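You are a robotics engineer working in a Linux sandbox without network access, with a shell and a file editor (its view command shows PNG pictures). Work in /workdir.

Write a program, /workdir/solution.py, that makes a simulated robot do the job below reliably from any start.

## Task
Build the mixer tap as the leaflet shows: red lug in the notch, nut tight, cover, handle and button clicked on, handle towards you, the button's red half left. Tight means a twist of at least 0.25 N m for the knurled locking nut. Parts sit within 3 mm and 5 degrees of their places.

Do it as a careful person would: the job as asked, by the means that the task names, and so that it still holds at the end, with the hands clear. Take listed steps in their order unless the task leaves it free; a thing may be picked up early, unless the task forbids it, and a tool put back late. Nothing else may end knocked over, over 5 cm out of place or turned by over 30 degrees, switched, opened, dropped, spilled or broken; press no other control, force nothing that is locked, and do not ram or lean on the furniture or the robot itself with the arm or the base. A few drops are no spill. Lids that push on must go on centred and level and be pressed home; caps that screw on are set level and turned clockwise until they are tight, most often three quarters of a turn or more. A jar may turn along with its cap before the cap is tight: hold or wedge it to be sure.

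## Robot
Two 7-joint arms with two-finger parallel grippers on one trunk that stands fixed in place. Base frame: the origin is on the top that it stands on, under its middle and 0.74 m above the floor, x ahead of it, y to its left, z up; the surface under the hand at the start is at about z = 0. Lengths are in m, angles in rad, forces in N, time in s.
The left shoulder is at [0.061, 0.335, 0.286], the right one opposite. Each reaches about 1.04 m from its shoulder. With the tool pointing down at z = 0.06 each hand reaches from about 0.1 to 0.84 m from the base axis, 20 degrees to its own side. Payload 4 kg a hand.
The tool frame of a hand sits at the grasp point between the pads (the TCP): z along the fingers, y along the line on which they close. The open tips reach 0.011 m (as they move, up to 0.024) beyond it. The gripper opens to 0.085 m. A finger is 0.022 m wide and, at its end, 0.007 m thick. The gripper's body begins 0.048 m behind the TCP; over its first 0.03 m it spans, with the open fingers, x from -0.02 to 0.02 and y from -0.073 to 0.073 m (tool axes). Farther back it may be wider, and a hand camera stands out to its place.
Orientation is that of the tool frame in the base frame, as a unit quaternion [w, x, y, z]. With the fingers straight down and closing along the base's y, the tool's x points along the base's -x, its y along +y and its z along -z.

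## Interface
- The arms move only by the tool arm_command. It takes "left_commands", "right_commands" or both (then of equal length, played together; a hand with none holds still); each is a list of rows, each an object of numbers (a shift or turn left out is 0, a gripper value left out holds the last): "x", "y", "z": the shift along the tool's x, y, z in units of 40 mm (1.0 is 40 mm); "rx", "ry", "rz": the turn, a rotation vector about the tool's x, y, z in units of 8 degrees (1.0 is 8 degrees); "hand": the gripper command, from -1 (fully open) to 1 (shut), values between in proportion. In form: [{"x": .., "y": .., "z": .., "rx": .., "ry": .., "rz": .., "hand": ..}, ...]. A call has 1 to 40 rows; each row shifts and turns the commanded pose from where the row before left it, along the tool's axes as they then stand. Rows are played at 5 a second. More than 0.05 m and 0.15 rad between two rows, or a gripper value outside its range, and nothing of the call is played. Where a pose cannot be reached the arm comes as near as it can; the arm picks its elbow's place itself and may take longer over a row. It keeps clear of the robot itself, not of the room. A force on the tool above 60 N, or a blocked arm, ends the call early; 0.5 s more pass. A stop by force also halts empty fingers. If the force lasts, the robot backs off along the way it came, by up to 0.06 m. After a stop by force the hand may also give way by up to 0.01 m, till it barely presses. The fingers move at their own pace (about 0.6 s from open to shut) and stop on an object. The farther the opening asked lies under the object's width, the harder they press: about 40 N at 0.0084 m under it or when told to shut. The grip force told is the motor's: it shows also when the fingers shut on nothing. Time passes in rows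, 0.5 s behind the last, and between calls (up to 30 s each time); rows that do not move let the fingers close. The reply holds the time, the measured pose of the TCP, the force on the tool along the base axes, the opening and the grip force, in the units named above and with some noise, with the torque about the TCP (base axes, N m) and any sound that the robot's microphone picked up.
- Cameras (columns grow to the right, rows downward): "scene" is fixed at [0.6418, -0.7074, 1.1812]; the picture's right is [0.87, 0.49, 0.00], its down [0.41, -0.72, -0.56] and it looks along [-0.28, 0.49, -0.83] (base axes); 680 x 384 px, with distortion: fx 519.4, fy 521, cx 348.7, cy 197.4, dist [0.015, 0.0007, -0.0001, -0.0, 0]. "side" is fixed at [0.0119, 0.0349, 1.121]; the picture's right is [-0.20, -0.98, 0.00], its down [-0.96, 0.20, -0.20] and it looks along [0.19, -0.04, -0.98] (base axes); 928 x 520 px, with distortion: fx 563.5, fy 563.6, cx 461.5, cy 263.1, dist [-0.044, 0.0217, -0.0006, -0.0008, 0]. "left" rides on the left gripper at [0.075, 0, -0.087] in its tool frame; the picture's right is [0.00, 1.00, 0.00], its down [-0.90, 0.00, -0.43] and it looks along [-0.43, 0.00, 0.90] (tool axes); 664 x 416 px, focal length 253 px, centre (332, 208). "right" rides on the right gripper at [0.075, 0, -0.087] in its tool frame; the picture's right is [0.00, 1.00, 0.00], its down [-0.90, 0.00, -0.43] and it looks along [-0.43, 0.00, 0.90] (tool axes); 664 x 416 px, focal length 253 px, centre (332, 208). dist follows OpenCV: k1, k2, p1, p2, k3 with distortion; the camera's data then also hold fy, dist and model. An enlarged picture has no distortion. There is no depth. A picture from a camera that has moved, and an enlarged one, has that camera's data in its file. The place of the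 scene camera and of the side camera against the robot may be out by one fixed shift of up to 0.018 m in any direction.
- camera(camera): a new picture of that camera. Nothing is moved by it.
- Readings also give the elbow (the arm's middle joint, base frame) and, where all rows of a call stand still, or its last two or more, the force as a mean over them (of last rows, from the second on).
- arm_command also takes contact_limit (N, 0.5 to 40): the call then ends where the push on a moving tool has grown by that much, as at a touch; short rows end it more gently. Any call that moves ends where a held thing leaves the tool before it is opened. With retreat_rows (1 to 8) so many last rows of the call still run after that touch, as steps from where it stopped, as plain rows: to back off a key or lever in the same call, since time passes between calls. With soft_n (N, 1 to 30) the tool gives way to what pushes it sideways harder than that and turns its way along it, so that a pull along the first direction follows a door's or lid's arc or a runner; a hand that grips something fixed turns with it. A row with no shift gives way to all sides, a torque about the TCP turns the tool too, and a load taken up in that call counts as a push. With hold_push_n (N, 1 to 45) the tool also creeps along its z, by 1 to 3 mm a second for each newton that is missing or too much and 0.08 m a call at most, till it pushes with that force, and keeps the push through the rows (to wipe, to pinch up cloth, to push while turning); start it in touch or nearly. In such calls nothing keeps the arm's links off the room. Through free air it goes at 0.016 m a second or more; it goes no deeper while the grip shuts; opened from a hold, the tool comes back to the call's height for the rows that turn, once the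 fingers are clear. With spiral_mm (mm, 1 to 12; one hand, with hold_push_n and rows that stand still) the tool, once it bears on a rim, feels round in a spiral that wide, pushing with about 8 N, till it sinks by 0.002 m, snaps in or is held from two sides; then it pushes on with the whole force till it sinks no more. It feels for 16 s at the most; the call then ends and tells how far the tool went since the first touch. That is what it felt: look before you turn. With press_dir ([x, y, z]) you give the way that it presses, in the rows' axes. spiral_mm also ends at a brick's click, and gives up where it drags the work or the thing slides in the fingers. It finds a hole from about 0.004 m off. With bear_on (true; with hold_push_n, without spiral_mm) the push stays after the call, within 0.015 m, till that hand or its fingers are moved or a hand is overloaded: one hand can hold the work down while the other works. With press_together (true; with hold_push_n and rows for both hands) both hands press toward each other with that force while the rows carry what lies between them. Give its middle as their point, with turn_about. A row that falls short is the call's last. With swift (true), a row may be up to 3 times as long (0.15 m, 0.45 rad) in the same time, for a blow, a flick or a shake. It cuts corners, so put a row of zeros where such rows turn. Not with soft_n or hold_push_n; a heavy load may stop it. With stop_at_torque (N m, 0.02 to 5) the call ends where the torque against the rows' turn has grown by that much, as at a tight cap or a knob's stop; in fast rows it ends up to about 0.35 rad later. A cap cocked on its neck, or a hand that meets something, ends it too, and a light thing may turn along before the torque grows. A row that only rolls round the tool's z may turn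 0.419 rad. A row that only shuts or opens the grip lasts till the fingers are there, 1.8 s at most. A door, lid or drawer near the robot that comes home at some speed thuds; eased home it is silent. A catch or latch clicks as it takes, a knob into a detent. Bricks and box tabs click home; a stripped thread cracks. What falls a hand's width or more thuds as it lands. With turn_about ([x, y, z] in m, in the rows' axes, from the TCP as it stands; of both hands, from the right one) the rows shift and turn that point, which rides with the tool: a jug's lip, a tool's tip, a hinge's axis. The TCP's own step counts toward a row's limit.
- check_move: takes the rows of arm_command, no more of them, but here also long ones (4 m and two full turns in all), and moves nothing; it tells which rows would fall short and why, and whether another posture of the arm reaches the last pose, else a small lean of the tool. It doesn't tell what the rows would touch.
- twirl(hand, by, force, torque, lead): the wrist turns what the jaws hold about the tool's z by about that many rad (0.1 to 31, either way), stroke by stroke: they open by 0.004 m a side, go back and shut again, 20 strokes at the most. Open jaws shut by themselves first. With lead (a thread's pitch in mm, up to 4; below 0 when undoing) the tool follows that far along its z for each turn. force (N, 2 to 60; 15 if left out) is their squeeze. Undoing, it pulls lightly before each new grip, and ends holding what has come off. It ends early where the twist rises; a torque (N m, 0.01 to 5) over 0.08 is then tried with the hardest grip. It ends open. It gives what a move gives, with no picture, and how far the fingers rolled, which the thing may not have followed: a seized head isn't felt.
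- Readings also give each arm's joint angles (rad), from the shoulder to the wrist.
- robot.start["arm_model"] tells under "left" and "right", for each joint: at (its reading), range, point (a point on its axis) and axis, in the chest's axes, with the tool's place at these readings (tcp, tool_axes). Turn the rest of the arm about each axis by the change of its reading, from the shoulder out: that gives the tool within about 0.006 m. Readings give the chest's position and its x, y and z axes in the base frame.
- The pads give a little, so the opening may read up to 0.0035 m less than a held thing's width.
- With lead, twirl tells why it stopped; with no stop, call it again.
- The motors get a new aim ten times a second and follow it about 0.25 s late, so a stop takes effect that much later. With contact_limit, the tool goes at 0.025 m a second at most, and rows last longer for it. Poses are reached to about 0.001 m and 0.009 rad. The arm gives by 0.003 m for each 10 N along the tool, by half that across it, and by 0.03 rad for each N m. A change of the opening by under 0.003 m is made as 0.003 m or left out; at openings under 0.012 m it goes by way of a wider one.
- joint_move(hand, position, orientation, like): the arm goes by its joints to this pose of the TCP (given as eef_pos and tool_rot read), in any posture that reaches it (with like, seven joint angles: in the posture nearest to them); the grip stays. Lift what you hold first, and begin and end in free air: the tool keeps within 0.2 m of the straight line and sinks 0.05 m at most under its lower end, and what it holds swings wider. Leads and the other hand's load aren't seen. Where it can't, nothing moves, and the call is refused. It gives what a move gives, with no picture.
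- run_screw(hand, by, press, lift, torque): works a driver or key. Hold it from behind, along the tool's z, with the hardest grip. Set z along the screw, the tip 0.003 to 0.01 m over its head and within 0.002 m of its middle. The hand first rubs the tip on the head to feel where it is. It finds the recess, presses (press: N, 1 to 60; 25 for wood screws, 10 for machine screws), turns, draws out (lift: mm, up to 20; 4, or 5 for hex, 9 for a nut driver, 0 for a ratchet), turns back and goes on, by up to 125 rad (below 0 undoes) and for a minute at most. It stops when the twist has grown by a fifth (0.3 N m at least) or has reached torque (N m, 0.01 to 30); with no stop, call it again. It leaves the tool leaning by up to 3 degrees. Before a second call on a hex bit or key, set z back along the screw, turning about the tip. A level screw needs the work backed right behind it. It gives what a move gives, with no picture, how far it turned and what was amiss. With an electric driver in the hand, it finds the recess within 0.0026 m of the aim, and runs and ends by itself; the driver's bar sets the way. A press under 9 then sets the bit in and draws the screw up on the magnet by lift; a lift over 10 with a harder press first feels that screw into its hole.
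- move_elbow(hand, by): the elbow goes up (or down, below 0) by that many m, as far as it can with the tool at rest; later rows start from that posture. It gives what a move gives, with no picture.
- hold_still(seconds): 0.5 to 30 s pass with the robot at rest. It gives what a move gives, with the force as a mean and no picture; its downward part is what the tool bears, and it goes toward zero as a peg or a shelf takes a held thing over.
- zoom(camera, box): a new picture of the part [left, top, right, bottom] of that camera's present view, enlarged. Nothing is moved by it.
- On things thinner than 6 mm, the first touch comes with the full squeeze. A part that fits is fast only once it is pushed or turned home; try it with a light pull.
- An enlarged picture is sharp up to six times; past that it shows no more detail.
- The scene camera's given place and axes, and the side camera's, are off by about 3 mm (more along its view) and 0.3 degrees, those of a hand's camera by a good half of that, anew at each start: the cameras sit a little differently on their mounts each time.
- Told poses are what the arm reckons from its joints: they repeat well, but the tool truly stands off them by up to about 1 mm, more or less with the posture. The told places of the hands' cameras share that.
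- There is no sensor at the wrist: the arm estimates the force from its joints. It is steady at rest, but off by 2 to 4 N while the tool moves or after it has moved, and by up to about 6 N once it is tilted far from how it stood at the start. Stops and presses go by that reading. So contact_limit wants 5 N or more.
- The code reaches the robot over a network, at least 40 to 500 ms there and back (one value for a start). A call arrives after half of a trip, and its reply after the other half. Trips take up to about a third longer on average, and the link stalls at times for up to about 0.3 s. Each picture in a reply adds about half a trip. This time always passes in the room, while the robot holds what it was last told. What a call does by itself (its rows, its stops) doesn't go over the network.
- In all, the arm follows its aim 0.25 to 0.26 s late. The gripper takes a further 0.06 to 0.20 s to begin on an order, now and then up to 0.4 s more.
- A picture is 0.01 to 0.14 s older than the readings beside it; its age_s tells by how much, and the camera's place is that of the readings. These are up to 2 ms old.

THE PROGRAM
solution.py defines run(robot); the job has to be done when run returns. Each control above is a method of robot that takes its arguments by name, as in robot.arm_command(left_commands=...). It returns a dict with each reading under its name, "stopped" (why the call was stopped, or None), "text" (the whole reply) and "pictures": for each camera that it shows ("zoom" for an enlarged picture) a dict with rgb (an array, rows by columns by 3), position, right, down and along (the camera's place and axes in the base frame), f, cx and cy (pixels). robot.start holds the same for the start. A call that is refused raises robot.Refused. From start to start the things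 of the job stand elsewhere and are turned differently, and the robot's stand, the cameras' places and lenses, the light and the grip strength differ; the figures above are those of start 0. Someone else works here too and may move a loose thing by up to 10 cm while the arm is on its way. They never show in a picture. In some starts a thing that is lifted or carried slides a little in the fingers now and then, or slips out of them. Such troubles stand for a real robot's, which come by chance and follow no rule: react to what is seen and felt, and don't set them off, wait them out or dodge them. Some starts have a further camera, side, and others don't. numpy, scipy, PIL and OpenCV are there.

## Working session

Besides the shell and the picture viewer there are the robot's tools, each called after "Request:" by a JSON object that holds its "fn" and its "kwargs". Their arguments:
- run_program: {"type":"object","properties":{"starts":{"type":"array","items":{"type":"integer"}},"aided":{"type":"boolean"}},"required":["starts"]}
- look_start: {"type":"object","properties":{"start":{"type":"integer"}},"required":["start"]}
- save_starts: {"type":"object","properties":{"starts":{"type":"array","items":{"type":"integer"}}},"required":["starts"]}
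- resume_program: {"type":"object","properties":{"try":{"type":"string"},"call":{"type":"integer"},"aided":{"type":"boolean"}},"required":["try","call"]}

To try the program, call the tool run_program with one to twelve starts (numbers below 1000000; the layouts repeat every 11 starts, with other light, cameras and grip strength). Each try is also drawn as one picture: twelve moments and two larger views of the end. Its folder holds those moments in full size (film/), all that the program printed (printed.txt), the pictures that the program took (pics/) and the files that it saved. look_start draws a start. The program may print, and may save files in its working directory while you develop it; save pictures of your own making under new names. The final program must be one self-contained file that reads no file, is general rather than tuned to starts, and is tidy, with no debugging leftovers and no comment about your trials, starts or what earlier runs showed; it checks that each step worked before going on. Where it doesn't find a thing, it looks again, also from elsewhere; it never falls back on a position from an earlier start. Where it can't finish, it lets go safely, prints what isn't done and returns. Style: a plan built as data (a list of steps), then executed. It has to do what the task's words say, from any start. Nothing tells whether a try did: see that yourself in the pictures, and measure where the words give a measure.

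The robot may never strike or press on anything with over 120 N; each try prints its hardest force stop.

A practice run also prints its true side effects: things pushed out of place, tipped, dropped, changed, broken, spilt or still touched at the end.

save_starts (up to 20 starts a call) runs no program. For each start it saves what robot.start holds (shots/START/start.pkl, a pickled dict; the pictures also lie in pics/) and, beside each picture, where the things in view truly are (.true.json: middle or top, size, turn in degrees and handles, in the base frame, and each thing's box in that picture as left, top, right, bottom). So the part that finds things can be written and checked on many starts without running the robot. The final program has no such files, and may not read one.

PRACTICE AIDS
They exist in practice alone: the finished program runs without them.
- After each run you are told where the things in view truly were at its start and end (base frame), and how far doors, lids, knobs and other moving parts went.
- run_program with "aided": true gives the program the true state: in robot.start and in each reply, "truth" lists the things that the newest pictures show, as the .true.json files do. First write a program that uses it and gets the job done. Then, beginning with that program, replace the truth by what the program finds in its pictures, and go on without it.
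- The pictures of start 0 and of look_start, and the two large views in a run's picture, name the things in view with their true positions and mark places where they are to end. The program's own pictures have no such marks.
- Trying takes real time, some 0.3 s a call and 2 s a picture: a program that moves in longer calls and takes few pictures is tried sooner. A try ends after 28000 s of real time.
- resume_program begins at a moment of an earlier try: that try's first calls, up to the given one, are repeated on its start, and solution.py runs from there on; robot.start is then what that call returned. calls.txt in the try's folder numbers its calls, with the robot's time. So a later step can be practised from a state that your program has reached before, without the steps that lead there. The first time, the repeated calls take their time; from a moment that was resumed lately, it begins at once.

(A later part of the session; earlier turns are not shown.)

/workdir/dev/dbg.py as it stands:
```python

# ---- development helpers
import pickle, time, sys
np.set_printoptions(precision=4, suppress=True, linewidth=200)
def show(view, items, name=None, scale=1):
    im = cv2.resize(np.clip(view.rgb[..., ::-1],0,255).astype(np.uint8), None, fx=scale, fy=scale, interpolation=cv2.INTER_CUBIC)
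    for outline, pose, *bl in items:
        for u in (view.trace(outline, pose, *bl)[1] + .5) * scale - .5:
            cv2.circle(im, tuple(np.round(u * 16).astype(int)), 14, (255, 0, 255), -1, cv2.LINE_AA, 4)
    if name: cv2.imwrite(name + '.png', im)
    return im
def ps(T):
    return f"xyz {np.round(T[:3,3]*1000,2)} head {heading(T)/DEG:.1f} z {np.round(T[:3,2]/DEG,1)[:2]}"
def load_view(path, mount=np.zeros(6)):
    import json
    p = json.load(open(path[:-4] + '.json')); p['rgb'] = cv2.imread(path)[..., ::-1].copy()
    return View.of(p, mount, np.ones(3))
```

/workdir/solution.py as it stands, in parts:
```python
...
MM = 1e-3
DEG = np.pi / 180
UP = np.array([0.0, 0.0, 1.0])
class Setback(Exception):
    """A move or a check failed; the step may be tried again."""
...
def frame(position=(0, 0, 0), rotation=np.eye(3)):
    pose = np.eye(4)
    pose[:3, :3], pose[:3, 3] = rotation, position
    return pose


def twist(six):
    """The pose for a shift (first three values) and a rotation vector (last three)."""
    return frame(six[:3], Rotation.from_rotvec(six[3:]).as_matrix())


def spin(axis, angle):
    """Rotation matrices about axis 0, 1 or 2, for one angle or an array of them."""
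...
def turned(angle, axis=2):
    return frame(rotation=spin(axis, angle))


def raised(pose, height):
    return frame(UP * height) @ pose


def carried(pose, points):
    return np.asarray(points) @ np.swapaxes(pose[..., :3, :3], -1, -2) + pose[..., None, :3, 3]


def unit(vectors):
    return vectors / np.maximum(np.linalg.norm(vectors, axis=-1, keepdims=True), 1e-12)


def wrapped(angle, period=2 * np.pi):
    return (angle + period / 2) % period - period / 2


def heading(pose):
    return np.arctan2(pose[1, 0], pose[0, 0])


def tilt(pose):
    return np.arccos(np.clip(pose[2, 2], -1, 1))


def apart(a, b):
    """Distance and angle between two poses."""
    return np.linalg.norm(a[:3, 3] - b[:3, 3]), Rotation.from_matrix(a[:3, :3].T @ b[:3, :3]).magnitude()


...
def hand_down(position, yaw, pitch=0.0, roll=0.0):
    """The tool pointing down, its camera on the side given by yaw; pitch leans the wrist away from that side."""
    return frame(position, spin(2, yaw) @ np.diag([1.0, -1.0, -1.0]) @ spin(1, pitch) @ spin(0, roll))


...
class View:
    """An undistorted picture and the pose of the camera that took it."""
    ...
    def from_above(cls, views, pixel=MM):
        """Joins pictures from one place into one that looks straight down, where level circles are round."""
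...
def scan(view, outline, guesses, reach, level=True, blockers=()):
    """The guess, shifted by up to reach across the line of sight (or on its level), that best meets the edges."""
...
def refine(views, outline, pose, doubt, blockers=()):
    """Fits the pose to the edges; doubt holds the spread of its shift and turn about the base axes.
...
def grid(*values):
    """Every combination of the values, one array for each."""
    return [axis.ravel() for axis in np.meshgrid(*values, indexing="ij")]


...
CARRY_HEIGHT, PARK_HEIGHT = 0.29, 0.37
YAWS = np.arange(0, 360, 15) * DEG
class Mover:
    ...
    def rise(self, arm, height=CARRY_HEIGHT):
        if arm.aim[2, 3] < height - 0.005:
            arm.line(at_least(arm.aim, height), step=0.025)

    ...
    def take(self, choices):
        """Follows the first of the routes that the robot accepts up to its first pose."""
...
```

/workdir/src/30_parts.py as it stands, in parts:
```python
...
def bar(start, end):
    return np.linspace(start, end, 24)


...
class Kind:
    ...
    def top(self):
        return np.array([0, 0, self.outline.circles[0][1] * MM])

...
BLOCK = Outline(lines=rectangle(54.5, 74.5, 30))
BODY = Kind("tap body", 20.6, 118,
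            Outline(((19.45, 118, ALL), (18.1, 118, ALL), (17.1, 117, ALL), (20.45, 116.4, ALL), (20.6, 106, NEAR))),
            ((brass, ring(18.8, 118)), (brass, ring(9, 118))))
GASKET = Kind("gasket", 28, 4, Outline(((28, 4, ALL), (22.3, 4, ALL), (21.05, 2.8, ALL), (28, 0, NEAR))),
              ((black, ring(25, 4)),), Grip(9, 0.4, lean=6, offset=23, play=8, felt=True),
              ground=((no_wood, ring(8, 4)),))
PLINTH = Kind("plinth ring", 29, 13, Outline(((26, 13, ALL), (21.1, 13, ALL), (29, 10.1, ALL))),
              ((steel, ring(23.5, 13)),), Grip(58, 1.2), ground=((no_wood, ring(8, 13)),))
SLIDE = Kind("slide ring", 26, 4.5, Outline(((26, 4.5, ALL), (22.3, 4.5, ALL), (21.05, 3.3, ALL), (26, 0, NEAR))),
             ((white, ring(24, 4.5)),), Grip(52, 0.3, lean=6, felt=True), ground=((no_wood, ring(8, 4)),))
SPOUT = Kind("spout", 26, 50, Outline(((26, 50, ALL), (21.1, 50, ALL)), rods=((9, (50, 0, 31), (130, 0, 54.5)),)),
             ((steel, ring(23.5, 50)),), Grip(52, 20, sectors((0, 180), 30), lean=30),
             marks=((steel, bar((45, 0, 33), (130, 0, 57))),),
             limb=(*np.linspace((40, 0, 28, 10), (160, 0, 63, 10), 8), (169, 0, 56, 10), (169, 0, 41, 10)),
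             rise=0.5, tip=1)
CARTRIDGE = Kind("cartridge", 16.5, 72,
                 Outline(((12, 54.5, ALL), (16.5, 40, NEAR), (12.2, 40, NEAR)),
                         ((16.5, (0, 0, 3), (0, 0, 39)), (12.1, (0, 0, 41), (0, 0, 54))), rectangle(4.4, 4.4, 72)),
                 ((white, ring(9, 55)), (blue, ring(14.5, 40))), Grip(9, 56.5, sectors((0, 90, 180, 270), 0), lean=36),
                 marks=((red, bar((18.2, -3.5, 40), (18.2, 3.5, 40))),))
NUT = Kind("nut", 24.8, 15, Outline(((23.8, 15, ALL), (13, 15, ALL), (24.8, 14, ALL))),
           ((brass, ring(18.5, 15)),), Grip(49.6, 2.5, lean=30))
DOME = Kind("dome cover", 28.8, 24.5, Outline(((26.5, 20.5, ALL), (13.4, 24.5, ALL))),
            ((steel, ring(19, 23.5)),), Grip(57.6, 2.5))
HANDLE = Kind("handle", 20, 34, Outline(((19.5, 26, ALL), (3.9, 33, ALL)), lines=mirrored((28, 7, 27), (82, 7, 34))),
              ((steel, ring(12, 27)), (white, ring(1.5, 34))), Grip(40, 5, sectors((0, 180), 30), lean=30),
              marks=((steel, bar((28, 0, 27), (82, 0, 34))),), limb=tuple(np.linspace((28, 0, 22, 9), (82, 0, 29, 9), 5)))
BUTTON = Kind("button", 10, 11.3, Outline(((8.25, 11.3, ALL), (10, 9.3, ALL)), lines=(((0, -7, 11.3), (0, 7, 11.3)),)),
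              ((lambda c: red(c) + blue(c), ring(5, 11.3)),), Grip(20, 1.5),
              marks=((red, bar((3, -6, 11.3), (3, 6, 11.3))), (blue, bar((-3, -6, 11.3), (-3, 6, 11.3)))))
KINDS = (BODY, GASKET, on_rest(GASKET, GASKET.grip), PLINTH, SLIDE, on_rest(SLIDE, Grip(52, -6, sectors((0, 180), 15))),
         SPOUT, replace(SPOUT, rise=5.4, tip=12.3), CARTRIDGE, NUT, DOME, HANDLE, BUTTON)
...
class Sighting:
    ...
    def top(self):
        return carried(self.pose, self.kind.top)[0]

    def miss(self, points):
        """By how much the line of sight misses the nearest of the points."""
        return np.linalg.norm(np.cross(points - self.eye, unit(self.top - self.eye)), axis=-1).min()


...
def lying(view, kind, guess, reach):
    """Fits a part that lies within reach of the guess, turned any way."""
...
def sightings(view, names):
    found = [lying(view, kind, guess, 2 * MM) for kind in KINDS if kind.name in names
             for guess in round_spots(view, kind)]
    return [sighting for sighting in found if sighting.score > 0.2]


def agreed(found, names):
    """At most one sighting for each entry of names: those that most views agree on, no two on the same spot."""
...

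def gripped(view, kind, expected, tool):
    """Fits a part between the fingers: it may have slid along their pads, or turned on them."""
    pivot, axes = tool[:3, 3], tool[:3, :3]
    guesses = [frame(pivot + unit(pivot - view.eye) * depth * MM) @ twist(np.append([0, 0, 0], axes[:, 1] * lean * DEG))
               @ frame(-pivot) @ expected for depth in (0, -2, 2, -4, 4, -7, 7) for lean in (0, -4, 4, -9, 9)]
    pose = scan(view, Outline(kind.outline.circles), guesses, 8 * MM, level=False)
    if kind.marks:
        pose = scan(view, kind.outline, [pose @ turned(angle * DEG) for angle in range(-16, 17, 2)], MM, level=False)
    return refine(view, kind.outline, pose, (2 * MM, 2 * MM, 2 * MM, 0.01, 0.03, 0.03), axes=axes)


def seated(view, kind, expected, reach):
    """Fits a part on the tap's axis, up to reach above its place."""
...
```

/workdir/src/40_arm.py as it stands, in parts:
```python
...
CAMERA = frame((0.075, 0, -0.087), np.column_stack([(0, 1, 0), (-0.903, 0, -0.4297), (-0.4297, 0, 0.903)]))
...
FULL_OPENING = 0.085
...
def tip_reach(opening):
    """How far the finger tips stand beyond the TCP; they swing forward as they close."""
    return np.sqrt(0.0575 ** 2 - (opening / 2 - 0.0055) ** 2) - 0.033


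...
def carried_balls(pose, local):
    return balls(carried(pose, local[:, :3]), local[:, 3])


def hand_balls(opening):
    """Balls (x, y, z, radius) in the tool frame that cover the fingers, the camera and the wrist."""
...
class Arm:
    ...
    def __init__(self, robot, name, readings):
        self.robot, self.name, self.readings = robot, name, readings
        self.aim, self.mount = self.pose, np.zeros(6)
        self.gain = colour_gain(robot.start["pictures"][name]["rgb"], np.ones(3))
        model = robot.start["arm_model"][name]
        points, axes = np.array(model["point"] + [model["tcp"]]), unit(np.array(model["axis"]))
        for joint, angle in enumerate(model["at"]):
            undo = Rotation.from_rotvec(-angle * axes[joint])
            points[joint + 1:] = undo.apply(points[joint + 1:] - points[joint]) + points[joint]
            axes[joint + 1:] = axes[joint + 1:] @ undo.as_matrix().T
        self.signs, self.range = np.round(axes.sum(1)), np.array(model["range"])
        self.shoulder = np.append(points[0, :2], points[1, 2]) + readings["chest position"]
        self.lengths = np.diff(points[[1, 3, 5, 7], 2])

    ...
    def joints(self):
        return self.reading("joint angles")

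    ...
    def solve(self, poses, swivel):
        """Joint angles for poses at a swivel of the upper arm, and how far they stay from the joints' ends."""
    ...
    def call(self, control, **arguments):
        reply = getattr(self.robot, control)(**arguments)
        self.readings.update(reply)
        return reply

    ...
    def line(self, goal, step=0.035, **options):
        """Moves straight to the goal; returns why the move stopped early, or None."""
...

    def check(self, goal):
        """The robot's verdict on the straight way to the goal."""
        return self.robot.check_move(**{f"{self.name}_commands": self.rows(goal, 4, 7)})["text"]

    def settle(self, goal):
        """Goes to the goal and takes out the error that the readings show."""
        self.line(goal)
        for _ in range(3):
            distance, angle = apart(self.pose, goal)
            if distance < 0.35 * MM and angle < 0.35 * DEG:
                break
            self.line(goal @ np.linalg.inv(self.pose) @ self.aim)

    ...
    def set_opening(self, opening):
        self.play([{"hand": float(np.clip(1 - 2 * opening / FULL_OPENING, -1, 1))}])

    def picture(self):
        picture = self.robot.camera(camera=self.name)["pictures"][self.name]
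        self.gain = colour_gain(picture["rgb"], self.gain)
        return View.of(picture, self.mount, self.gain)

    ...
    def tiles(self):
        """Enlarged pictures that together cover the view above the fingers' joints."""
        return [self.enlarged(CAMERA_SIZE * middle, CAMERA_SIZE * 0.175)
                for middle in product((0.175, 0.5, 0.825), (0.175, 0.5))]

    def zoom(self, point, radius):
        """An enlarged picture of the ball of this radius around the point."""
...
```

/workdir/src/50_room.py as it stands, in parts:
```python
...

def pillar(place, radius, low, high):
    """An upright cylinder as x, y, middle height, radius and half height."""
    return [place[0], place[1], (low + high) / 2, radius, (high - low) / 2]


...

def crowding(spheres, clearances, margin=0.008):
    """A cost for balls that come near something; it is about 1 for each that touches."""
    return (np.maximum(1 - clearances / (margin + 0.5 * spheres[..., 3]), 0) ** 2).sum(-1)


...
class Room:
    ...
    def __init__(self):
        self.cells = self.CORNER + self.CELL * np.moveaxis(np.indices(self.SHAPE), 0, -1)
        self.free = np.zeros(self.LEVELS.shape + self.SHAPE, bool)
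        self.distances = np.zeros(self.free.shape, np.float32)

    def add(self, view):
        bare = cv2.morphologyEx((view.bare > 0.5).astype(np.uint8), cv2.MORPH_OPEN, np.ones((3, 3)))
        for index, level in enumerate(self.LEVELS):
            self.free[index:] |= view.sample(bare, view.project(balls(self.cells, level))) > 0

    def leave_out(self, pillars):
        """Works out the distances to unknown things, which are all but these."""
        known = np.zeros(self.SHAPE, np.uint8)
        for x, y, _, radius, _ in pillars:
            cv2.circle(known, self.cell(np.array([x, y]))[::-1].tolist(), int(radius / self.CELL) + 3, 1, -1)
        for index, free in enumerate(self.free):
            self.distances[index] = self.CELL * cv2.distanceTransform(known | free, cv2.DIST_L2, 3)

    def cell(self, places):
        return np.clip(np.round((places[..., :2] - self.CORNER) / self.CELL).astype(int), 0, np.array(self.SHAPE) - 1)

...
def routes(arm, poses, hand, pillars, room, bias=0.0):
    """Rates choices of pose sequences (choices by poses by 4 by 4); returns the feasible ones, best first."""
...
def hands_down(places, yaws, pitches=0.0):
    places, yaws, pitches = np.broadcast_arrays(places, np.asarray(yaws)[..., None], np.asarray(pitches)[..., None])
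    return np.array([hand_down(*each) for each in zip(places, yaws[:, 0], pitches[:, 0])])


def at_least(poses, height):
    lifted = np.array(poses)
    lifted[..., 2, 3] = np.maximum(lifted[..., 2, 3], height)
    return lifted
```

```bash
cd /workdir; python3 - <<'E'
s=open('/workdir/src/50_room.py').read()
a=s.index("def pillar(");b=s.index("def crowding(")
s=s[:a]+'''def pillar(place, radius, low, high, direction=0.0, reach=(0.0, 0.0)):
    """An upright cylinder; reach draws it out along and across the direction, into a box with round corners."""
    return [place[0], place[1], (low + high) / 2, radius, (high - low) / 2, direction, *reach]


def pillars_of(spheres):
    spheres = np.reshape(spheres, (-1, 4))
    return np.column_stack([spheres, 0.8 * spheres[:, 3], np.zeros((len(spheres), 3))])


MAST = np.array([pillar((0, 0), 0.05, 0, 0.08), pillar((-0.1, 0), 0.07, 0.76, 0.9),
                 pillar((-0.016, 0), 0.012, 0.075, 0.11, reach=(0.076, 0.016))]
                + [pillar((-0.266 * (z - 0.1), 0), 0.027, z - 0.02, z + 0.02) for z in np.arange(0.12, 0.74, 0.04)])


def beside(places, obstacle):
    """How far the places are from a pillar, seen from above."""
    x, y, _, radius, _, direction, length, width = obstacle
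    local = (places[..., :2] - (x, y)) @ spin(2, direction)[:2, :2]
    return np.hypot(np.maximum(np.abs(local[..., 0]) - length, 0), np.maximum(np.abs(local[..., 1]) - width, 0)) - radius


def gaps(spheres, pillars):
    """The clearance of each ball from the nearest pillar."""
    nearest = np.full(spheres.shape[:-1], np.inf)
    for obstacle in pillars:
        aside, above = beside(spheres, obstacle), np.abs(spheres[..., 2] - obstacle[2]) - obstacle[4]
        outside = np.hypot(np.maximum(aside, 0), np.maximum(above, 0))
        nearest = np.minimum(nearest, outside + np.minimum(np.maximum(aside, above), 0))
    return nearest - spheres[..., 3]


'''+s[b:]
a=s.index("        known = np.zeros(self.SHAPE, np.uint8)");b=s.index("    def cell(")
s=s[:a]+'''        for obstacle in pillars:
            self.known |= beside(self.cells, obstacle) < 12 * MM
        for index, free in enumerate(self.free):
            self.distances[index] = self.CELL * cv2.distanceTransform(np.uint8(self.known | free), cv2.DIST_L2, 3)

'''+s[b:]
s=s.replace("        self.distances = np.zeros(self.free.shape, np.float32)\n","        self.known = np.zeros(self.SHAPE, bool)\n        self.distances = np.zeros(self.free.shape, np.float32)\n")
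open('/workdir/src/50_room.py','w').write(s)
E
cat > src/70_job.py <<'E'
# ---------------------------------------------------------------- the job

STATIONS = (((0.25, -0.14), 180), ((0.25, -0.14), 0), ((0.27, 0.26), 180), ((0.27, 0.26), 0))
MORE_STATIONS = (((0.2, 0.45), 0), ((0.12, 0.17), 0), ((0.12, -0.17), 0), ((0.25, -0.45), 0), ((0.25, 0.05), 90),
                 ((0.25, 0.05), -90), ((0.42, 0.45), 180), ((0.42, -0.35), 180), ((0.38, 0.05), 180),
                 ((0.0, 0.17), 90), ((0.0, -0.17), -90), ((0.1, 0.55), -90), ((0.1, -0.55), 90))
STATION_HEIGHT = 0.36
SQUEEZE = 12 * MM
LOOK_BACK, HOVER = 70 * MM, 12 * MM
LOWEST_TCP = 0.09       # below this the palm would meet the top of the tap body
TIGHT = 0.4


@dataclass(frozen=True)
class Seat:
    """Where a part goes: the heights of its underside (mm) as it meets the tap and when home, and its turn."""
    kind: Kind
    meets: float
    home: float
    turn: float = 0


@dataclass(eq=False)
class Part:
    kind: Kind
    pose: np.ndarray = None
    seat: Seat = None

    def pillars(self):
        if self.pose is None:
            return np.zeros((0, 8))
        kind = self.kind
        ends = carried(self.pose, [(0, 0, 0), (0, 0, kind.height * MM)])
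        body = pillar(ends.mean(0), kind.radius * MM + np.linalg.norm(np.diff(ends[:, :2], axis=0)) / 2, *np.sort(ends[:, 2]))
        return np.vstack([body, pillars_of(carried_balls(self.pose, kind.limb_balls))])


@dataclass
class Load:
    """A part in a hand; held is its pose in the tool frame."""
    arm: Arm
    part: Part
    grip: Grip
    held: np.ndarray

    @property
    def pose(self):
        return self.arm.pose @ self.held

    def tool(self, poses):
        return poses @ np.linalg.inv(self.held)


def hand_with(kind, grip, held):
    return np.vstack([hand_balls((grip.width + grip.play) * MM), carried_balls(held, kind.limb_balls)])


class Job(Mover):
    def __init__(self, robot, seats):
        super().__init__(robot)
        self.parts = [Part(seat.kind) for seat in seats]
        self.tap, self.load = None, None

    # ------------------------------------------------------------ knowing where things are

    def loose(self, name=None):
        return [part for part in self.parts if part.seat is None and name in (None, part.kind.name)
                and not (self.load and self.load.part is part)]

    def pillars(self, but=None, stack=True):
        """The robot's frame, the tap and the parts; without the stack, only the limbs of what is mounted."""
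        pillars = [self.frame_parts]
        if self.tap is not None:
            pillars.append(pillar(self.tap[:3, 3], 3 * MM, 0, 0.03, heading(self.tap), (0.052, 0.072)))
            pillars += [pillar(self.tap[:3, 3], BODY.radius * MM, 0, BODY.height * MM)] * stack
        pillars += [part.pillars()[0 if stack or part.seat is None else 1:] for part in self.parts if part is not but]
        return np.vstack(pillars)

    def look_down(self, place, yaw):
        """A view from above at a station, by whichever arm gets there best."""
        dx, dy, turn = grid((0, -0.04, 0.04), (0, -0.04, 0.04), np.array([0, -15, 15, -40, 40]) * DEG)
        poses = hands_down(np.column_stack([place[0] + dx, place[1] + dy, np.full(len(dx), STATION_HEIGHT)]),
                           yaw * DEG + turn)[:, None]
        arm = self.take(route for arm in self.arms for route in routes(
            arm, poses, hand_balls(FULL_OPENING), self.frame_parts, self.room, 10 * np.hypot(dx, dy) + 2 * np.abs(turn))).arm
        if arm.opening < FULL_OPENING - 5 * MM:
            arm.set_opening(FULL_OPENING)
        wide = arm.picture()
        self.room.add(wide)
        return View.from_above([wide] + arm.tiles())

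    def search(self, stations, wanted, least=1):
        """Looks from one station after another, till the wanted parts are found; notes all loose parts that it sees."""
        found, views = [], []
        for index, station in enumerate(stations):
            try:
                views.append(self.look_down(*station))
            except Setback:
                continue
            names = [part.kind.name for part in self.loose()] + [BODY.name] * (self.tap is None)
            found += [each for each in sightings(views[-1], names) if not self.through_tap(each)]
            self.note(agreed(found, names), views)
            self.room.leave_out(self.pillars())
            if index + 1 >= least and self.tap is not None and all(part.pose is not None for part in wanted):
                return
        raise Setback("not found: " + (", ".join(part.kind.name for part in wanted if part.pose is None) or BODY.name))

    def through_tap(self, sighting):
        return (self.tap is not None and sighting.kind is not BODY
                and sighting.miss(carried(self.tap, bar((0, 0, 0.06), (0, 0, 0.12)))) < 15 * MM)

    def note(self, seen, views):
        unseen = self.loose()
        for sighting in seen:
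            if sighting.kind is BODY:
                self.tap = self.facing_robot(sighting.pose, views)
                continue
            part = min((part for part in unseen if part.kind.name == sighting.kind.name),
                       key=lambda part: 0.04 if part.pose is None else apart(part.pose, sighting.pose)[0])
            part.kind, part.pose = sighting.kind, sighting.pose
            unseen.remove(part)

    @staticmethod
    def facing_robot(pose, views):
        """The tap's frame, its x square to the block's long side and towards the robot: the side of the notch."""
        guesses = [pose @ turned(angle * DEG) for angle in range(0, 180, 2)]
        fits = [refine(view, BLOCK, scan(view, BLOCK, guesses, 5 * MM), (2 * MM, 2 * MM, MM, 1e-4, 1e-4, 0.05))
                for view in views]
        towards = np.arctan2(-pose[1, 3], -pose[0, 3])
        angle = towards + wrapped(heading(max(fits, key=lambda fit: fit[1])[0]) - towards, np.pi)
        return frame(pose[:3, 3] * [1, 1, 0], spin(2, angle))

    def survey(self):
        self.search(STATIONS + MORE_STATIONS, self.parts, len(STATIONS))

    def find_again(self, part, place):
        part.pose = None
        towards = np.arctan2(place[1], place[0]) / DEG
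        self.search([(place, towards), (place, towards + 180), *sorted(
            STATIONS + MORE_STATIONS, key=lambda station: np.linalg.norm(np.subtract(station[0], place[:2])))], [part])

    def measure_body(self):
        for arm in self.arms:
            self.calibrate(arm)
        self.tap[:3, 3] = np.mean([arm.tap[:3, 3] for arm in self.arms], axis=0)

    def calibrate(self, arm):
        """Looks at the body's rim from several sides, to learn how the camera sits and where the arm finds the tap."""
        tour = ((0, CARRY_HEIGHT), (0, 0.15), (55, 0.2), (110, 0.15), (110, 0.25))
        poses = np.array([[hand_down(self.tap[:3, 3] + UP * height, yaw + turn * DEG) for turn, height in tour]
                          for yaw in YAWS])
        route = self.take(routes(arm, poses, hand_balls(FULL_OPENING), self.pillars(), self.room))
        arm.mount, body, cameras, rims, blocks = np.zeros(6), self.tap, [], [], []
        for pose in route.poses:
            arm.move(pose)
            view = arm.zoom(carried(body, BODY.top)[0], 0.036)
            body, quality = sighted(view, BODY, body, 10 * MM)
            if quality > 0.35:
                cameras.append(view.pose)
                rims.append(np.linalg.solve(view.pose, body @ np.append(BODY.top, 1))[:3])
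        if len(rims) < 4:
            raise Setback("the rim of the tap body isn't clear to see")
        rims, cameras = np.array(rims), np.array(cameras)

        def misfit(guess):
            errors = (carried(cameras @ twist(guess[:6]), rims[:, None])[:, 0] - guess[6:]) / (0.002 * rims[:, 2:])
            return np.hstack([errors.ravel(), guess[:3] / (2 * MM), guess[3:6] / 0.003, (guess[8] - BODY.top[2]) / MM])

        fit = least_squares(misfit, np.append(np.zeros(6), self.tap[:3, 3] + BODY.top), x_scale=MM, loss="soft_l1")
        arm.mount, arm.tap = fit.x[:6], frame(fit.x[6:] - BODY.top, self.tap[:3, :3])

    # ------------------------------------------------------------ taking a part

    def way_on(self, arm, seat, held, turns):
        """For each turn of the part, the tool poses high above its seat, just above it and at the lowest."""
        tools = np.array([arm.tap @ turned(turn) for turn in turns]) @ np.linalg.inv(held)
        lowest = at_least(raised(tools, seat.home * MM), LOWEST_TCP)
        hover = raised(tools, seat.meets * MM + HOVER)
        return np.stack([at_least(raised(hover, 0.04), CARRY_HEIGHT), hover, lowest], axis=1)

    def grasps(self, part, seat):
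        """Routes to the part, rated by how well the arm can then also bring it to its seat."""
        kind, grip = part.kind, part.kind.grip
        grips, leans = grip.poses()
        tools = part.pose @ grips
        look = tools @ frame((0, 0, -LOOK_BACK))
        poses = np.stack([at_least(look, CARRY_HEIGHT), look, tools, at_least(tools, CARRY_HEIGHT)], axis=1)
        hand = hand_balls((grip.width + grip.play) * MM)
        turns = [seat.turn * DEG] if kind.marks else YAWS[::4]
        choices = []
        for arm in self.arms:
            found = routes(arm, poses, hand, self.pillars(but=part), self.room, 3 * np.abs(leans))[:24]
            for route in found:
                held = np.linalg.inv(grips[route.choice])
                onward = routes(arm, self.way_on(arm, seat, held, turns), hand_with(kind, grip, held),
                                self.pillars(but=part, stack=False), self.room)
                if onward:
                    choices.append(replace(route, cost=route.cost + onward[0].cost))
        return choices

    def look_closely(self, arm, part):
        """Renews the part's pose from a close picture; tells whether it lies as it was thought to."""
        before, lay = part.pose, part.kind
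        view = arm.zoom(carried(before, lay.top)[0], 0.1 if lay.limb else (lay.radius + 22) * MM)
        flat = before @ np.linalg.inv(lay.stance)
        best = max((lying(view, kind, flat @ kind.stance, 14 * MM) for kind in KINDS if kind.name == lay.name),
                   key=lambda each: each.score)
        if best.score < 0.3:
            self.find_again(part, before[:3, 3])
            return False
        part.kind, part.pose = best.kind, best.pose
        if lay.rise == best.kind.rise and not lay.marks and abs(wrapped(heading(best.pose) - heading(before))) > np.pi / 2:
            part.pose = part.pose @ turned(np.pi)
        distance, angle = apart(before, part.pose)
        return best.kind is lay and distance < 16 * MM and angle < 14 * DEG

    def fetch(self, part, seat):
        for _ in range(4):
            if part.pose is None:
                self.find_again(part, self.tap[:3, 3])
            route = self.take(self.grasps(part, seat))
            arm, grip, held = route.arm, part.kind.grip, np.linalg.solve(route.poses[2], part.pose)
            arm.set_opening((grip.width + grip.play) * MM)
            arm.move(route.poses[1])
            if self.look_closely(arm, part):
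                return self.grasp(Load(arm, part, grip, held))
        raise Setback(f"the {part.kind.name} isn't where it was seen")

    def grasp(self, load):
        arm, part, grip = load.arm, load.part, load.grip
        goal = load.tool(part.pose)
        arm.settle(goal @ frame((0, 0, -min(0.045, (part.kind.height - grip.tips + 4) * MM))))
        touched = arm.line(raised(goal, -3 * MM * grip.felt), step=4 * MM, contact_limit=6)
        if arm.pose[2, 3] > goal[2, 3] + 2.5 * MM:
            raise Setback(f"the fingers met something on their way to the {part.kind.name}")
        if touched:
            goal = raised(goal, arm.pose[2, 3] + 0.4 * MM - goal[2, 3])
        arm.settle(goal)
        arm.set_opening(grip.width * MM - SQUEEZE)
        load.held = np.linalg.solve(arm.pose, part.pose)
        self.load = load
        self.feel_hold()
        part.kind = next(kind for kind in KINDS if kind.name == part.kind.name)
        arm.line(raised(arm.aim, 0.035), step=8 * MM)
        self.feel_hold()

    def feel_hold(self):
        """Checks by the opening that the part is between the fingers."""
        load = self.load
        if not -4.5 * MM < load.arm.opening - load.grip.width * MM < 3 * MM:
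            self.load, load.part.pose = None, frame(load.pose[:3, 3] * [1, 1, 0]) @ turned(heading(load.pose)) @ load.part.kind.stance
            load.arm.set_opening((load.grip.width + load.grip.play) * MM)
            raise Setback(f"the {load.part.kind.name} isn't in the fingers")

    def look_at_load(self):
        self.feel_hold()
        load, kind = self.load, self.load.part.kind
        view = load.arm.zoom(carried(load.pose, kind.top)[0], 0.06 if kind.limb else (kind.radius + 12) * MM)
        pose, quality = gripped(view, kind, load.pose, load.arm.pose)
        if quality > 0.3:
            load.held = np.linalg.solve(load.arm.pose, pose)

    # ------------------------------------------------------------ putting a part on

    def offer(self, seat):
        """Brings the part to just above where it meets the tap; returns its place there at height zero."""
        load, kind = self.load, seat.kind
        arm, turns = load.arm, [seat.turn * DEG] if kind.marks else YAWS
        route = self.take(routes(arm, self.way_on(arm, seat, load.held, turns), hand_with(kind, load.grip, load.held),
                                 self.pillars(but=load.part, stack=False), self.room))
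        self.feel_hold()
        place = arm.tap @ turned(turns[route.choice])
        arm.move(raised(route.poses[1], 5 * MM), step=0.025)
        for _ in range(3):
            before = load.held
            self.look_at_load()
            arm.settle(load.tool(raised(place, seat.meets * MM + 5 * MM)))
            if apart(before, load.held)[0] < 2 * MM:
                break
        return place

    def lower(self, place, height, force, step=2 * MM):
        """Lowers the load to the height (mm) or till it meets this force; returns the height that it came to."""
        load = self.load
        load.arm.line(load.tool(raised(place, height * MM)), step=step, contact_limit=force)
        return (load.pose[2, 3] - place[2, 3]) / MM

    def let_go(self, seat, place):
        load, self.load = self.load, None
        load.arm.set_opening((load.grip.width + load.grip.play) * MM)
        load.part.seat, load.part.pose = seat, raised(place, seat.home * MM)
        return load.arm

    def inspect(self, arm, part):
        """Backs the hand off and measures by how much the part stands above its seat."""
        seat = part.seat
        arm.line(at_least(raised(arm.aim, 0.02), max(seat.home + seat.kind.height, BODY.height) * MM + 0.05))
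        expected = raised(arm.tap @ turned(seat.turn * DEG), seat.home * MM)
        view = arm.zoom(carried(expected, seat.kind.top)[0], 0.09 if seat.kind.limb else 0.045)
        pose, quality = seated(view, seat.kind, expected, 15 * MM)
        return pose, quality

    def take_up(self, seat):
        if self.load is None:
            self.fetch(min(self.loose(seat.kind.name), key=lambda part: part.pose is None), seat)
        return self.load.part, self.offer(seat)

    def drop_on(self, seat):
        part, place = self.take_up(seat)
        self.lower(place, seat.meets - 2.5, 6, MM)
        self.inspect(self.let_go(seat, place), part)

    def slide_on(self, seat):
        part, place = self.take_up(seat)
        load = self.load
        deepest = max(seat.home + (1.5 - load.grip.tips if load.grip.tips < 0 else -2),
                      (LOWEST_TCP - load.tool(place)[2, 3]) / MM)
        if self.lower(place, max(deepest, seat.meets - 12), 8) > seat.meets - 5:
            raise Setback(f"the {seat.kind.name} met the rim")
        if deepest < seat.meets - 12:
            self.lower(place, deepest, 12, 4 * MM)
        self.inspect(self.let_go(seat, place), part)

    def screw_on(self, seat):
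        part, place = self.take_up(seat)
        self.lower(place, seat.home, 8)
        arm = self.load.arm
        if tilt(arm.pose @ turned(np.pi, 0)) > 2 * DEG:
            height = self.load.pose[2, 3]
            self.let_go(seat, place)
            tools = hands_down(arm.tap[:3, 3] + UP * (height + NUT.grip.tips * MM + tip_reach(0.05)), YAWS)
            route = self.take(routes(arm, np.stack([at_least(tools, CARRY_HEIGHT), tools], axis=1), hand_balls(0.066),
                                     self.pillars(stack=False), self.room))
            arm.move(raised(route.poses[1], 0.03))
            arm.settle(route.poses[1])
        self.load, part.seat = None, seat
        for _ in range(4):
            reply = arm.call("twirl", hand=arm.name, by=20, force=15, torque=TIGHT, lead=1.5)
            arm.aim = arm.pose
            if reply["stopped"]:
                break
        part.pose = raised(place, seat.home * MM)
        arm.set_opening(0.066)
        self.inspect(arm, part)

    def click_on(self, seat):
        part, place = self.take_up(seat)
        self.lower(place, seat.home - 3, 7, 1.5 * MM)
        self.look_at_load()
        self.lower(place, seat.home - 14, 36, MM)
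        self.look_at_load()
        self.inspect(self.let_go(seat, place), part)

    def withdraw(self):
        for arm in self.arms:
            self.rise(arm)


# ---------------------------------------------------------------- the plan

@dataclass(frozen=True)
class Step:
    goal: str
    action: object
    seat: Seat = None


PLAN = [
    Step("parts found", Job.survey),
    Step("tap body measured", Job.measure_body),
    Step("gasket on the body", Job.drop_on, Seat(GASKET, 118, 30)),
    Step("plinth ring on the gasket", Job.slide_on, Seat(PLINTH, 118, 34)),
    Step("lower slide ring on", Job.slide_on, Seat(SLIDE, 118, 47)),
    Step("spout on", Job.slide_on, Seat(SPOUT, 118, 51.5)),
    Step("upper slide ring on", Job.slide_on, Seat(SLIDE, 118, 101.5)),
    Step("cartridge in, its red lug in the notch", Job.slide_on, Seat(CARTRIDGE, 118, 78)),
    Step("nut tight", Job.screw_on, Seat(NUT, 150, 106)),
    Step("dome cover clicked on", Job.click_on, Seat(DOME, 150, 106)),
    Step("handle clicked on, towards the robot", Job.click_on, Seat(HANDLE, 150, 134)),
    Step("button clicked on, red half left", Job.click_on, Seat(BUTTON, 169, 161, -90)),
    Step("hands clear", Job.withdraw),
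]
ATTEMPTS = 4


def achieve(job, step):
    for _ in range(ATTEMPTS):
        try:
            step.action(job, *[step.seat] * bool(step.seat))
            return True
        except Setback as setback:
            print(f"{step.goal}: {setback}")
    return False


def run(robot):
    job = Job(robot, [step.seat for step in PLAN if step.seat])
    for index, step in enumerate(PLAN):
        if not achieve(job, step):
            print("Not done: " + "; ".join(step.goal for step in PLAN[index:]))
            return
    print("The tap is built.")
E
python3 - <<'E'
s=open('/workdir/src/30_parts.py').read()
s=s.replace('''def gripped(''','''def sighted(view, kind, guess, reach):
    """Fits an upright part at close range, where its size tells how far away it is."""
    away = unit(carried(guess, kind.top)[0] - view.eye)
    guesses = [frame(away * depth) @ guess for depth in np.arange(-reach, reach, 1.5 * MM)]
    pose = scan(view, kind.outline, guesses, reach, level=False)
    return refine(view, kind.outline, pose, (5 * MM, 5 * MM, 5 * MM, 1e-5, 1e-5, 1e-5))


def gripped(''')
open('/workdir/src/30_parts.py','w').write(s)
s=open('/workdir/src/40_arm.py').read()
s=s.replace('''    def check(self, goal):''','''    def move(self, goal, **options):
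        stopped = self.line(goal, **options)
        if stopped:
            raise Setback(stopped)

    def check(self, goal):''')
s=s.replace('''        self.line(goal)
        for _ in range(3):''','''        self.move(goal, step=0.02)
        for _ in range(3):''')
s=s.replace("self.aim, self.mount = self.pose, np.zeros(6)","self.aim, self.mount, self.tap = self.pose, np.zeros(6), None")
open('/workdir/src/40_arm.py','w').write(s)
E
cat > dev/hooks.py <<'E'

# ---- development hooks
import functools, os
_N=[0];_JOB=[None];_TRUTH={};_CALLS=[0]
def _log(*a): print(*a,flush=True)
def _wrapfit(name):
    f=globals()[name]
    @functools.wraps(f)
    def g(view,kind,guess,*a,**k):
        r=f(view,kind,guess,*a,**k)
        if view.size[0]>1000: return r
        P,q=(r.pose,r.score) if isinstance(r,Sighting) else r
        _N[0]+=1;nm=f"f{_N[0]:03d}_{name}_{kind.name.split()[0]}"
        im=show(view,[(kind.outline,P)]);cv2.imwrite(nm+'.jpg',im,[1,90])
        job=_JOB[0];arm=min(job.arms,key=lambda a:np.linalg.norm((a.pose@CAMERA)[:3,3]-view.eye))
        pickle.dump(dict(rgb=np.clip(view.rgb,0,255).astype(np.uint8),pose=view.pose,f=view.f,centre=view.centre,kind=KINDS.index(kind),guess=guess,args=a,fit=P,q=q,tool=arm.pose,opening=arm.opening),open(nm+'.pkl','wb'))
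        _log(f"    {nm} q {q:.2f} {ps(P)} | d {np.round((P[:3,3]-guess[:3,3])*1000,1)} {apart(P,guess)[1]/DEG:.1f}deg")
        return r
    globals()[name]=g
for _n in ('lying','sighted','gripped','seated'): _wrapfit(_n)
class _Rb:
    def __init__(s,r): s._r=r
    def __getattr__(s,k):
        f=getattr(s._r,k)
        if not callable(f) or k=='Refused': return f
        def g(**a):
            _CALLS[0]+=1
            try: r=f(**a)
            except s._r.Refused as e:
                _log('    REFUSED',k,e);raise
            if k in('arm_command','joint_move','twirl','hold_still'):
                n=a.get('hand') or ('left' if 'left_commands' in a else 'right')
                ex=' '.join(l for l in r['text'].split('\n') if not l.startswith(('left_','right_','time_s','chest'))).strip()
                o={x:y for x,y in a.items() if x not in('left_commands','right_commands','hand','position','orientation','like')}
                rows=a.get(n+'_commands',[]);hand=[round(x['hand'],2) for x in rows if 'hand' in x]
                if VERBOSE or r['stopped'] or 'sound' in ex or o:
                    _log(f"   #{_CALLS[0]} t{r['time_s']:.0f} {n[0]} {k[:5]}{len(rows)} {o or ''}{hand or ''} p{np.round(np.array(r[n+'_eef_pos'])*1000,1)} F{np.round(r[n+'_force'],1)} w{r[n+'_gripper_width']*1000:.1f} {ex[:300]}")
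            return r
        return g
VERBOSE=True
def _wrapm(cls,name,post=None):
    f=getattr(cls,name)
    @functools.wraps(f)
    def g(self,*a,**k):
        r=f(self,*a,**k)
        post(self,r,*a)
        return r
    setattr(cls,name,g)
def _desc(T):
    z=T[:3,2];return f"yaw {heading(T)/DEG:.0f} lean {np.arccos(-z[2])/DEG:.0f}"
_wrapm(Mover,'take',lambda s,r,*a:_log(f"  take {r.arm.name} cost {r.cost:.2f} {_desc(r.poses[-1])} swivel {r.joints[0][2]:.2f}"))
_wrapm(Job,'calibrate',lambda s,r,arm:_log('  calib',arm.name,np.round(arm.mount*1000,1),ps(arm.tap)))
_wrapm(Job,'lower',lambda s,r,*a:_log(f'  lower to {a[1]:.1f} -> {r:.1f}'))
_wrapm(Job,'search',lambda s,r,*a:_log('  search:',ps(s.tap),'\n'+'\n'.join(f"      {p.kind.name} {p.kind.rise} {ps(p.pose) if p.pose is not None else None}" for p in s.loose())))
_achieve=achieve
def _state(job):
    return dict(tap=job.tap,parts=[(KINDS.index(p.kind),p.pose,None if p.seat is None else [s.seat for s in PLAN].index(p.seat)) for p in job.parts],
        arms=[(a.mount,a.tap,a.gain) for a in job.arms],room=(job.room.free,job.room.known),start={k:job.robot.start[k] for k in('arm_model','pictures')})
def achieve(job,step):
    _JOB[0]=job;i=PLAN.index(step)
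    if RESUME and i<RESUME[1]: return True
    if RESUME and i==RESUME[1]:
        st=_ST[0];job.tap=st['tap']
        for p,(k,P,s) in zip(job.parts,st['parts']): p.kind,p.pose,p.seat=KINDS[k],P,None if s is None else PLAN[s].seat
        for a,x in zip(job.arms,st['arms']): a.mount,a.tap,a.gain=x
        job.room.free,job.room.known=st['room'];job.room.leave_out(job.pillars())
    pickle.dump(_state(job),open(f'state{i}.pkl','wb'))
    _log(f"=== {i} {step.goal} (call {_CALLS[0]}, t {job.arms[0].readings['time_s']:.0f}, real {time.time()-_T0:.0f})")
    if STOP is not None and i>=STOP: return True
    return _achieve(job,step)
_run=run;_ST=[None];_T0=time.time()
RESUME=None;STOP=None
def run(robot):
    if RESUME:
        _ST[0]=pickle.load(open(f'/workdir/{RESUME[0]}/state{RESUME[1]}.pkl','rb'));robot.start.update(_ST[0]['start'])
    _run(_Rb(robot))
E
cat > mk.sh <<'E'
#!/bin/bash
# dev build; extra python lines as arguments
cd /workdir; cat src/[1-9]*.py dev/dbg.py dev/hooks.py > solution.py; for l in "$@"; do echo "$l" >> solution.py; done; python3 -m py_compile solution.py && rm -rf __pycache__; python3 -m pyflakes solution.py 2>/dev/null | head
E
chmod +x mk.sh; ./mk.sh; python3 -c "exec(open('solution.py').read())"
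```

```text
(no output)
```

Request:
{"fn": "run_program", "kwargs": {"starts": [1], "aided": true}}

```text
start 1: the program ran to its end; ended at 285 s after 172 calls; force stops 0; side effects: mt gasket is still touched; picture: runs/014_start1/film.png
truly, at the start (base frame, m): base gasket middle [0.168, 0.331, 0.016], turned -85.0 degrees; plinth ring middle [0.076, 0.201, 0.007], turned -134.0 degrees; slide ring middle [0.175, 0.245, 0.016], turned -85.0 degrees; swivel spout middle [0.372, -0.063, 0.025], turned -178.0 degrees; slide ring middle [0.183, 0.16, 0.016], turned -85.0 degrees; valve cartridge middle [0.252, 0.268, 0.036], turned -156.0 degrees; knurled locking nut middle [0.305, 0.115, 0.008], turned -144.0 degrees; dome cover middle [0.295, -0.397, 0.012], turned -138.0 degrees; tap handle middle [0.18, -0.289, 0.017], turned 110.0 degrees; hot and cold button middle [0.416, -0.338, 0.006], turned -84.0 degrees; tap carton middle [0.58, 0.42, 0.035], turned -86.0 degrees; mixer tap leaflet middle [0.543, -0.056, 0.133], turned -98.0 degrees
truly, at the end (base frame, m): base gasket middle [0.18, 0.261, 0.016], turned -15.0 degrees; plinth ring middle [0.076, 0.201, 0.007], turned -134.0 degrees; slide ring middle [0.174, 0.188, 0.012], turned -25.0 degrees; swivel spout middle [0.372, -0.063, 0.025], turned -178.0 degrees; slide ring middle [0.204, 0.142, 0.016], turned -84.0 degrees; valve cartridge middle [0.252, 0.268, 0.036], turned -156.0 degrees; knurled locking nut middle [0.305, 0.115, 0.008], turned -144.0 degrees; dome cover middle [0.295, -0.397, 0.012], turned -138.0 degrees; tap handle middle [0.18, -0.289, 0.017], turned 110.0 degrees; hot and cold button middle [0.416, -0.338, 0.006], turned -84.0 degrees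; ring rest middle [0.197, 0.228, 0.007], turned -83.0 degrees
 z of: [0.873, -5.76]
   #156 t266 l joint0  p[236.3 478.  370.1] F[1.3 0.1 1.2] w85.1 
   #158 t267 r joint0  p[164.7 252.6 290.5] F[ 1.8 -1.3 -0.8] w16.7 
  take right cost 0.69 yaw -56 lean 6 swivel -0.00
   #159 t268 r arm_c1 [0.6] p[164.8 252.5 290.3] F[ 1.8 -1.2 -0.8] w16.7 right joints allow a turn about the tool's z of: [0.873, -5.934]
   #160 t270 r arm_c6  p[165.1 252.2 109.3] F[1.5 0.6 0.2] w16.7 right joints allow a turn about the tool's z of: [1.222, -2.793]
    f025_lying_gasket q 0.07 xyz [173.73 279.44  -0.16] head 124.5 z [ 0. -0.] | d [-4.1  6.   0.2] 0.0deg
    f026_lying_gasket q 0.48 xyz [178.   273.68  13.72] head -65.5 z [ 0. -0.] | d [0.2 0.3 0.1] 170.1deg
   #162 t273 r arm_c4  p[159.2 261.5  47. ] F[ 0.4 -0.7 -0.1] w16.7 right joints allow a turn about the tool's z of: [1.047, -2.793]
   #163 t274 r arm_c1  p[157.7 260.7  46.8] F[ 2.   0.2 -1.3] w16.7 right joints allow a turn about the tool's z of: [1.047, -2.793]
   #164 t275 r arm_c1  p[158.7 261.1  47.9] F[ 1.5  0.7 -0.4] w16.7 right joints allow a turn about the tool's z of: [1.047, -2.793]
   #165 t276 r arm_c1  p[159.1 261.4  47. ] F[ 1.   0.9 -0.1] w16.7 right joints allow a turn about the tool's z of: [1.047, -2.793]
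   #166 t278 r arm_c3 {'contact_limit': 6} p[158.6 261.1  36.2] F[ 1.3 -0.7  0.1] w16.7 right joints allow a turn about the tool's z of: [1.047, -2.793]
   #167 t279 r arm_c1  p[158.6 261.9  39.8] F[ 1.7 -1.3  0. ] w16.7 right joints allow a turn about the tool's z of: [1.047, -2.793]
   #168 t280 r arm_c1  p[158.3 261.5  39.2] F[ 1.8 -1.4  0. ] w16.7 right joints allow a turn about the tool's z of: [1.047, -2.793]
   #169 t281 r arm_c1  p[158.4 261.6  39.3] F[ 1.8 -1.3  0. ] w16.7 right joints allow a turn about the tool's z of: [1.047, -2.793]
   #170 t282 r arm_c1  p[157.1 262.2  40.5] F[ 2.2 -0.6 -0.7] w16.7 right joints allow a turn about the tool's z of: [1.047, -2.793]
   #171 t283 r arm_c1 [1.0] p[157.2 262.3  40.4] F[ 2.1  0.1 -0.3] w0.0 right joints allow a turn about the tool's z of: [1.047, -2.793]
   #172 t284 r arm_c1 [0.6] p[157.2 262.3  40.4] F[ 2.   0.  -0.3] w16.7 right joints allow a turn about the tool's z of: [1.047, -2.793]
gasket on the body: the gasket isn't in the fingers
Not done: gasket on the body; plinth ring on the gasket; lower slide ring on; spout on; upper slide ring on; cartridge in, its red lug in the notch; nut tight; dome cover clicked on; handle clicked on, towards the robot; button clicked on, red half left; hands clear
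```

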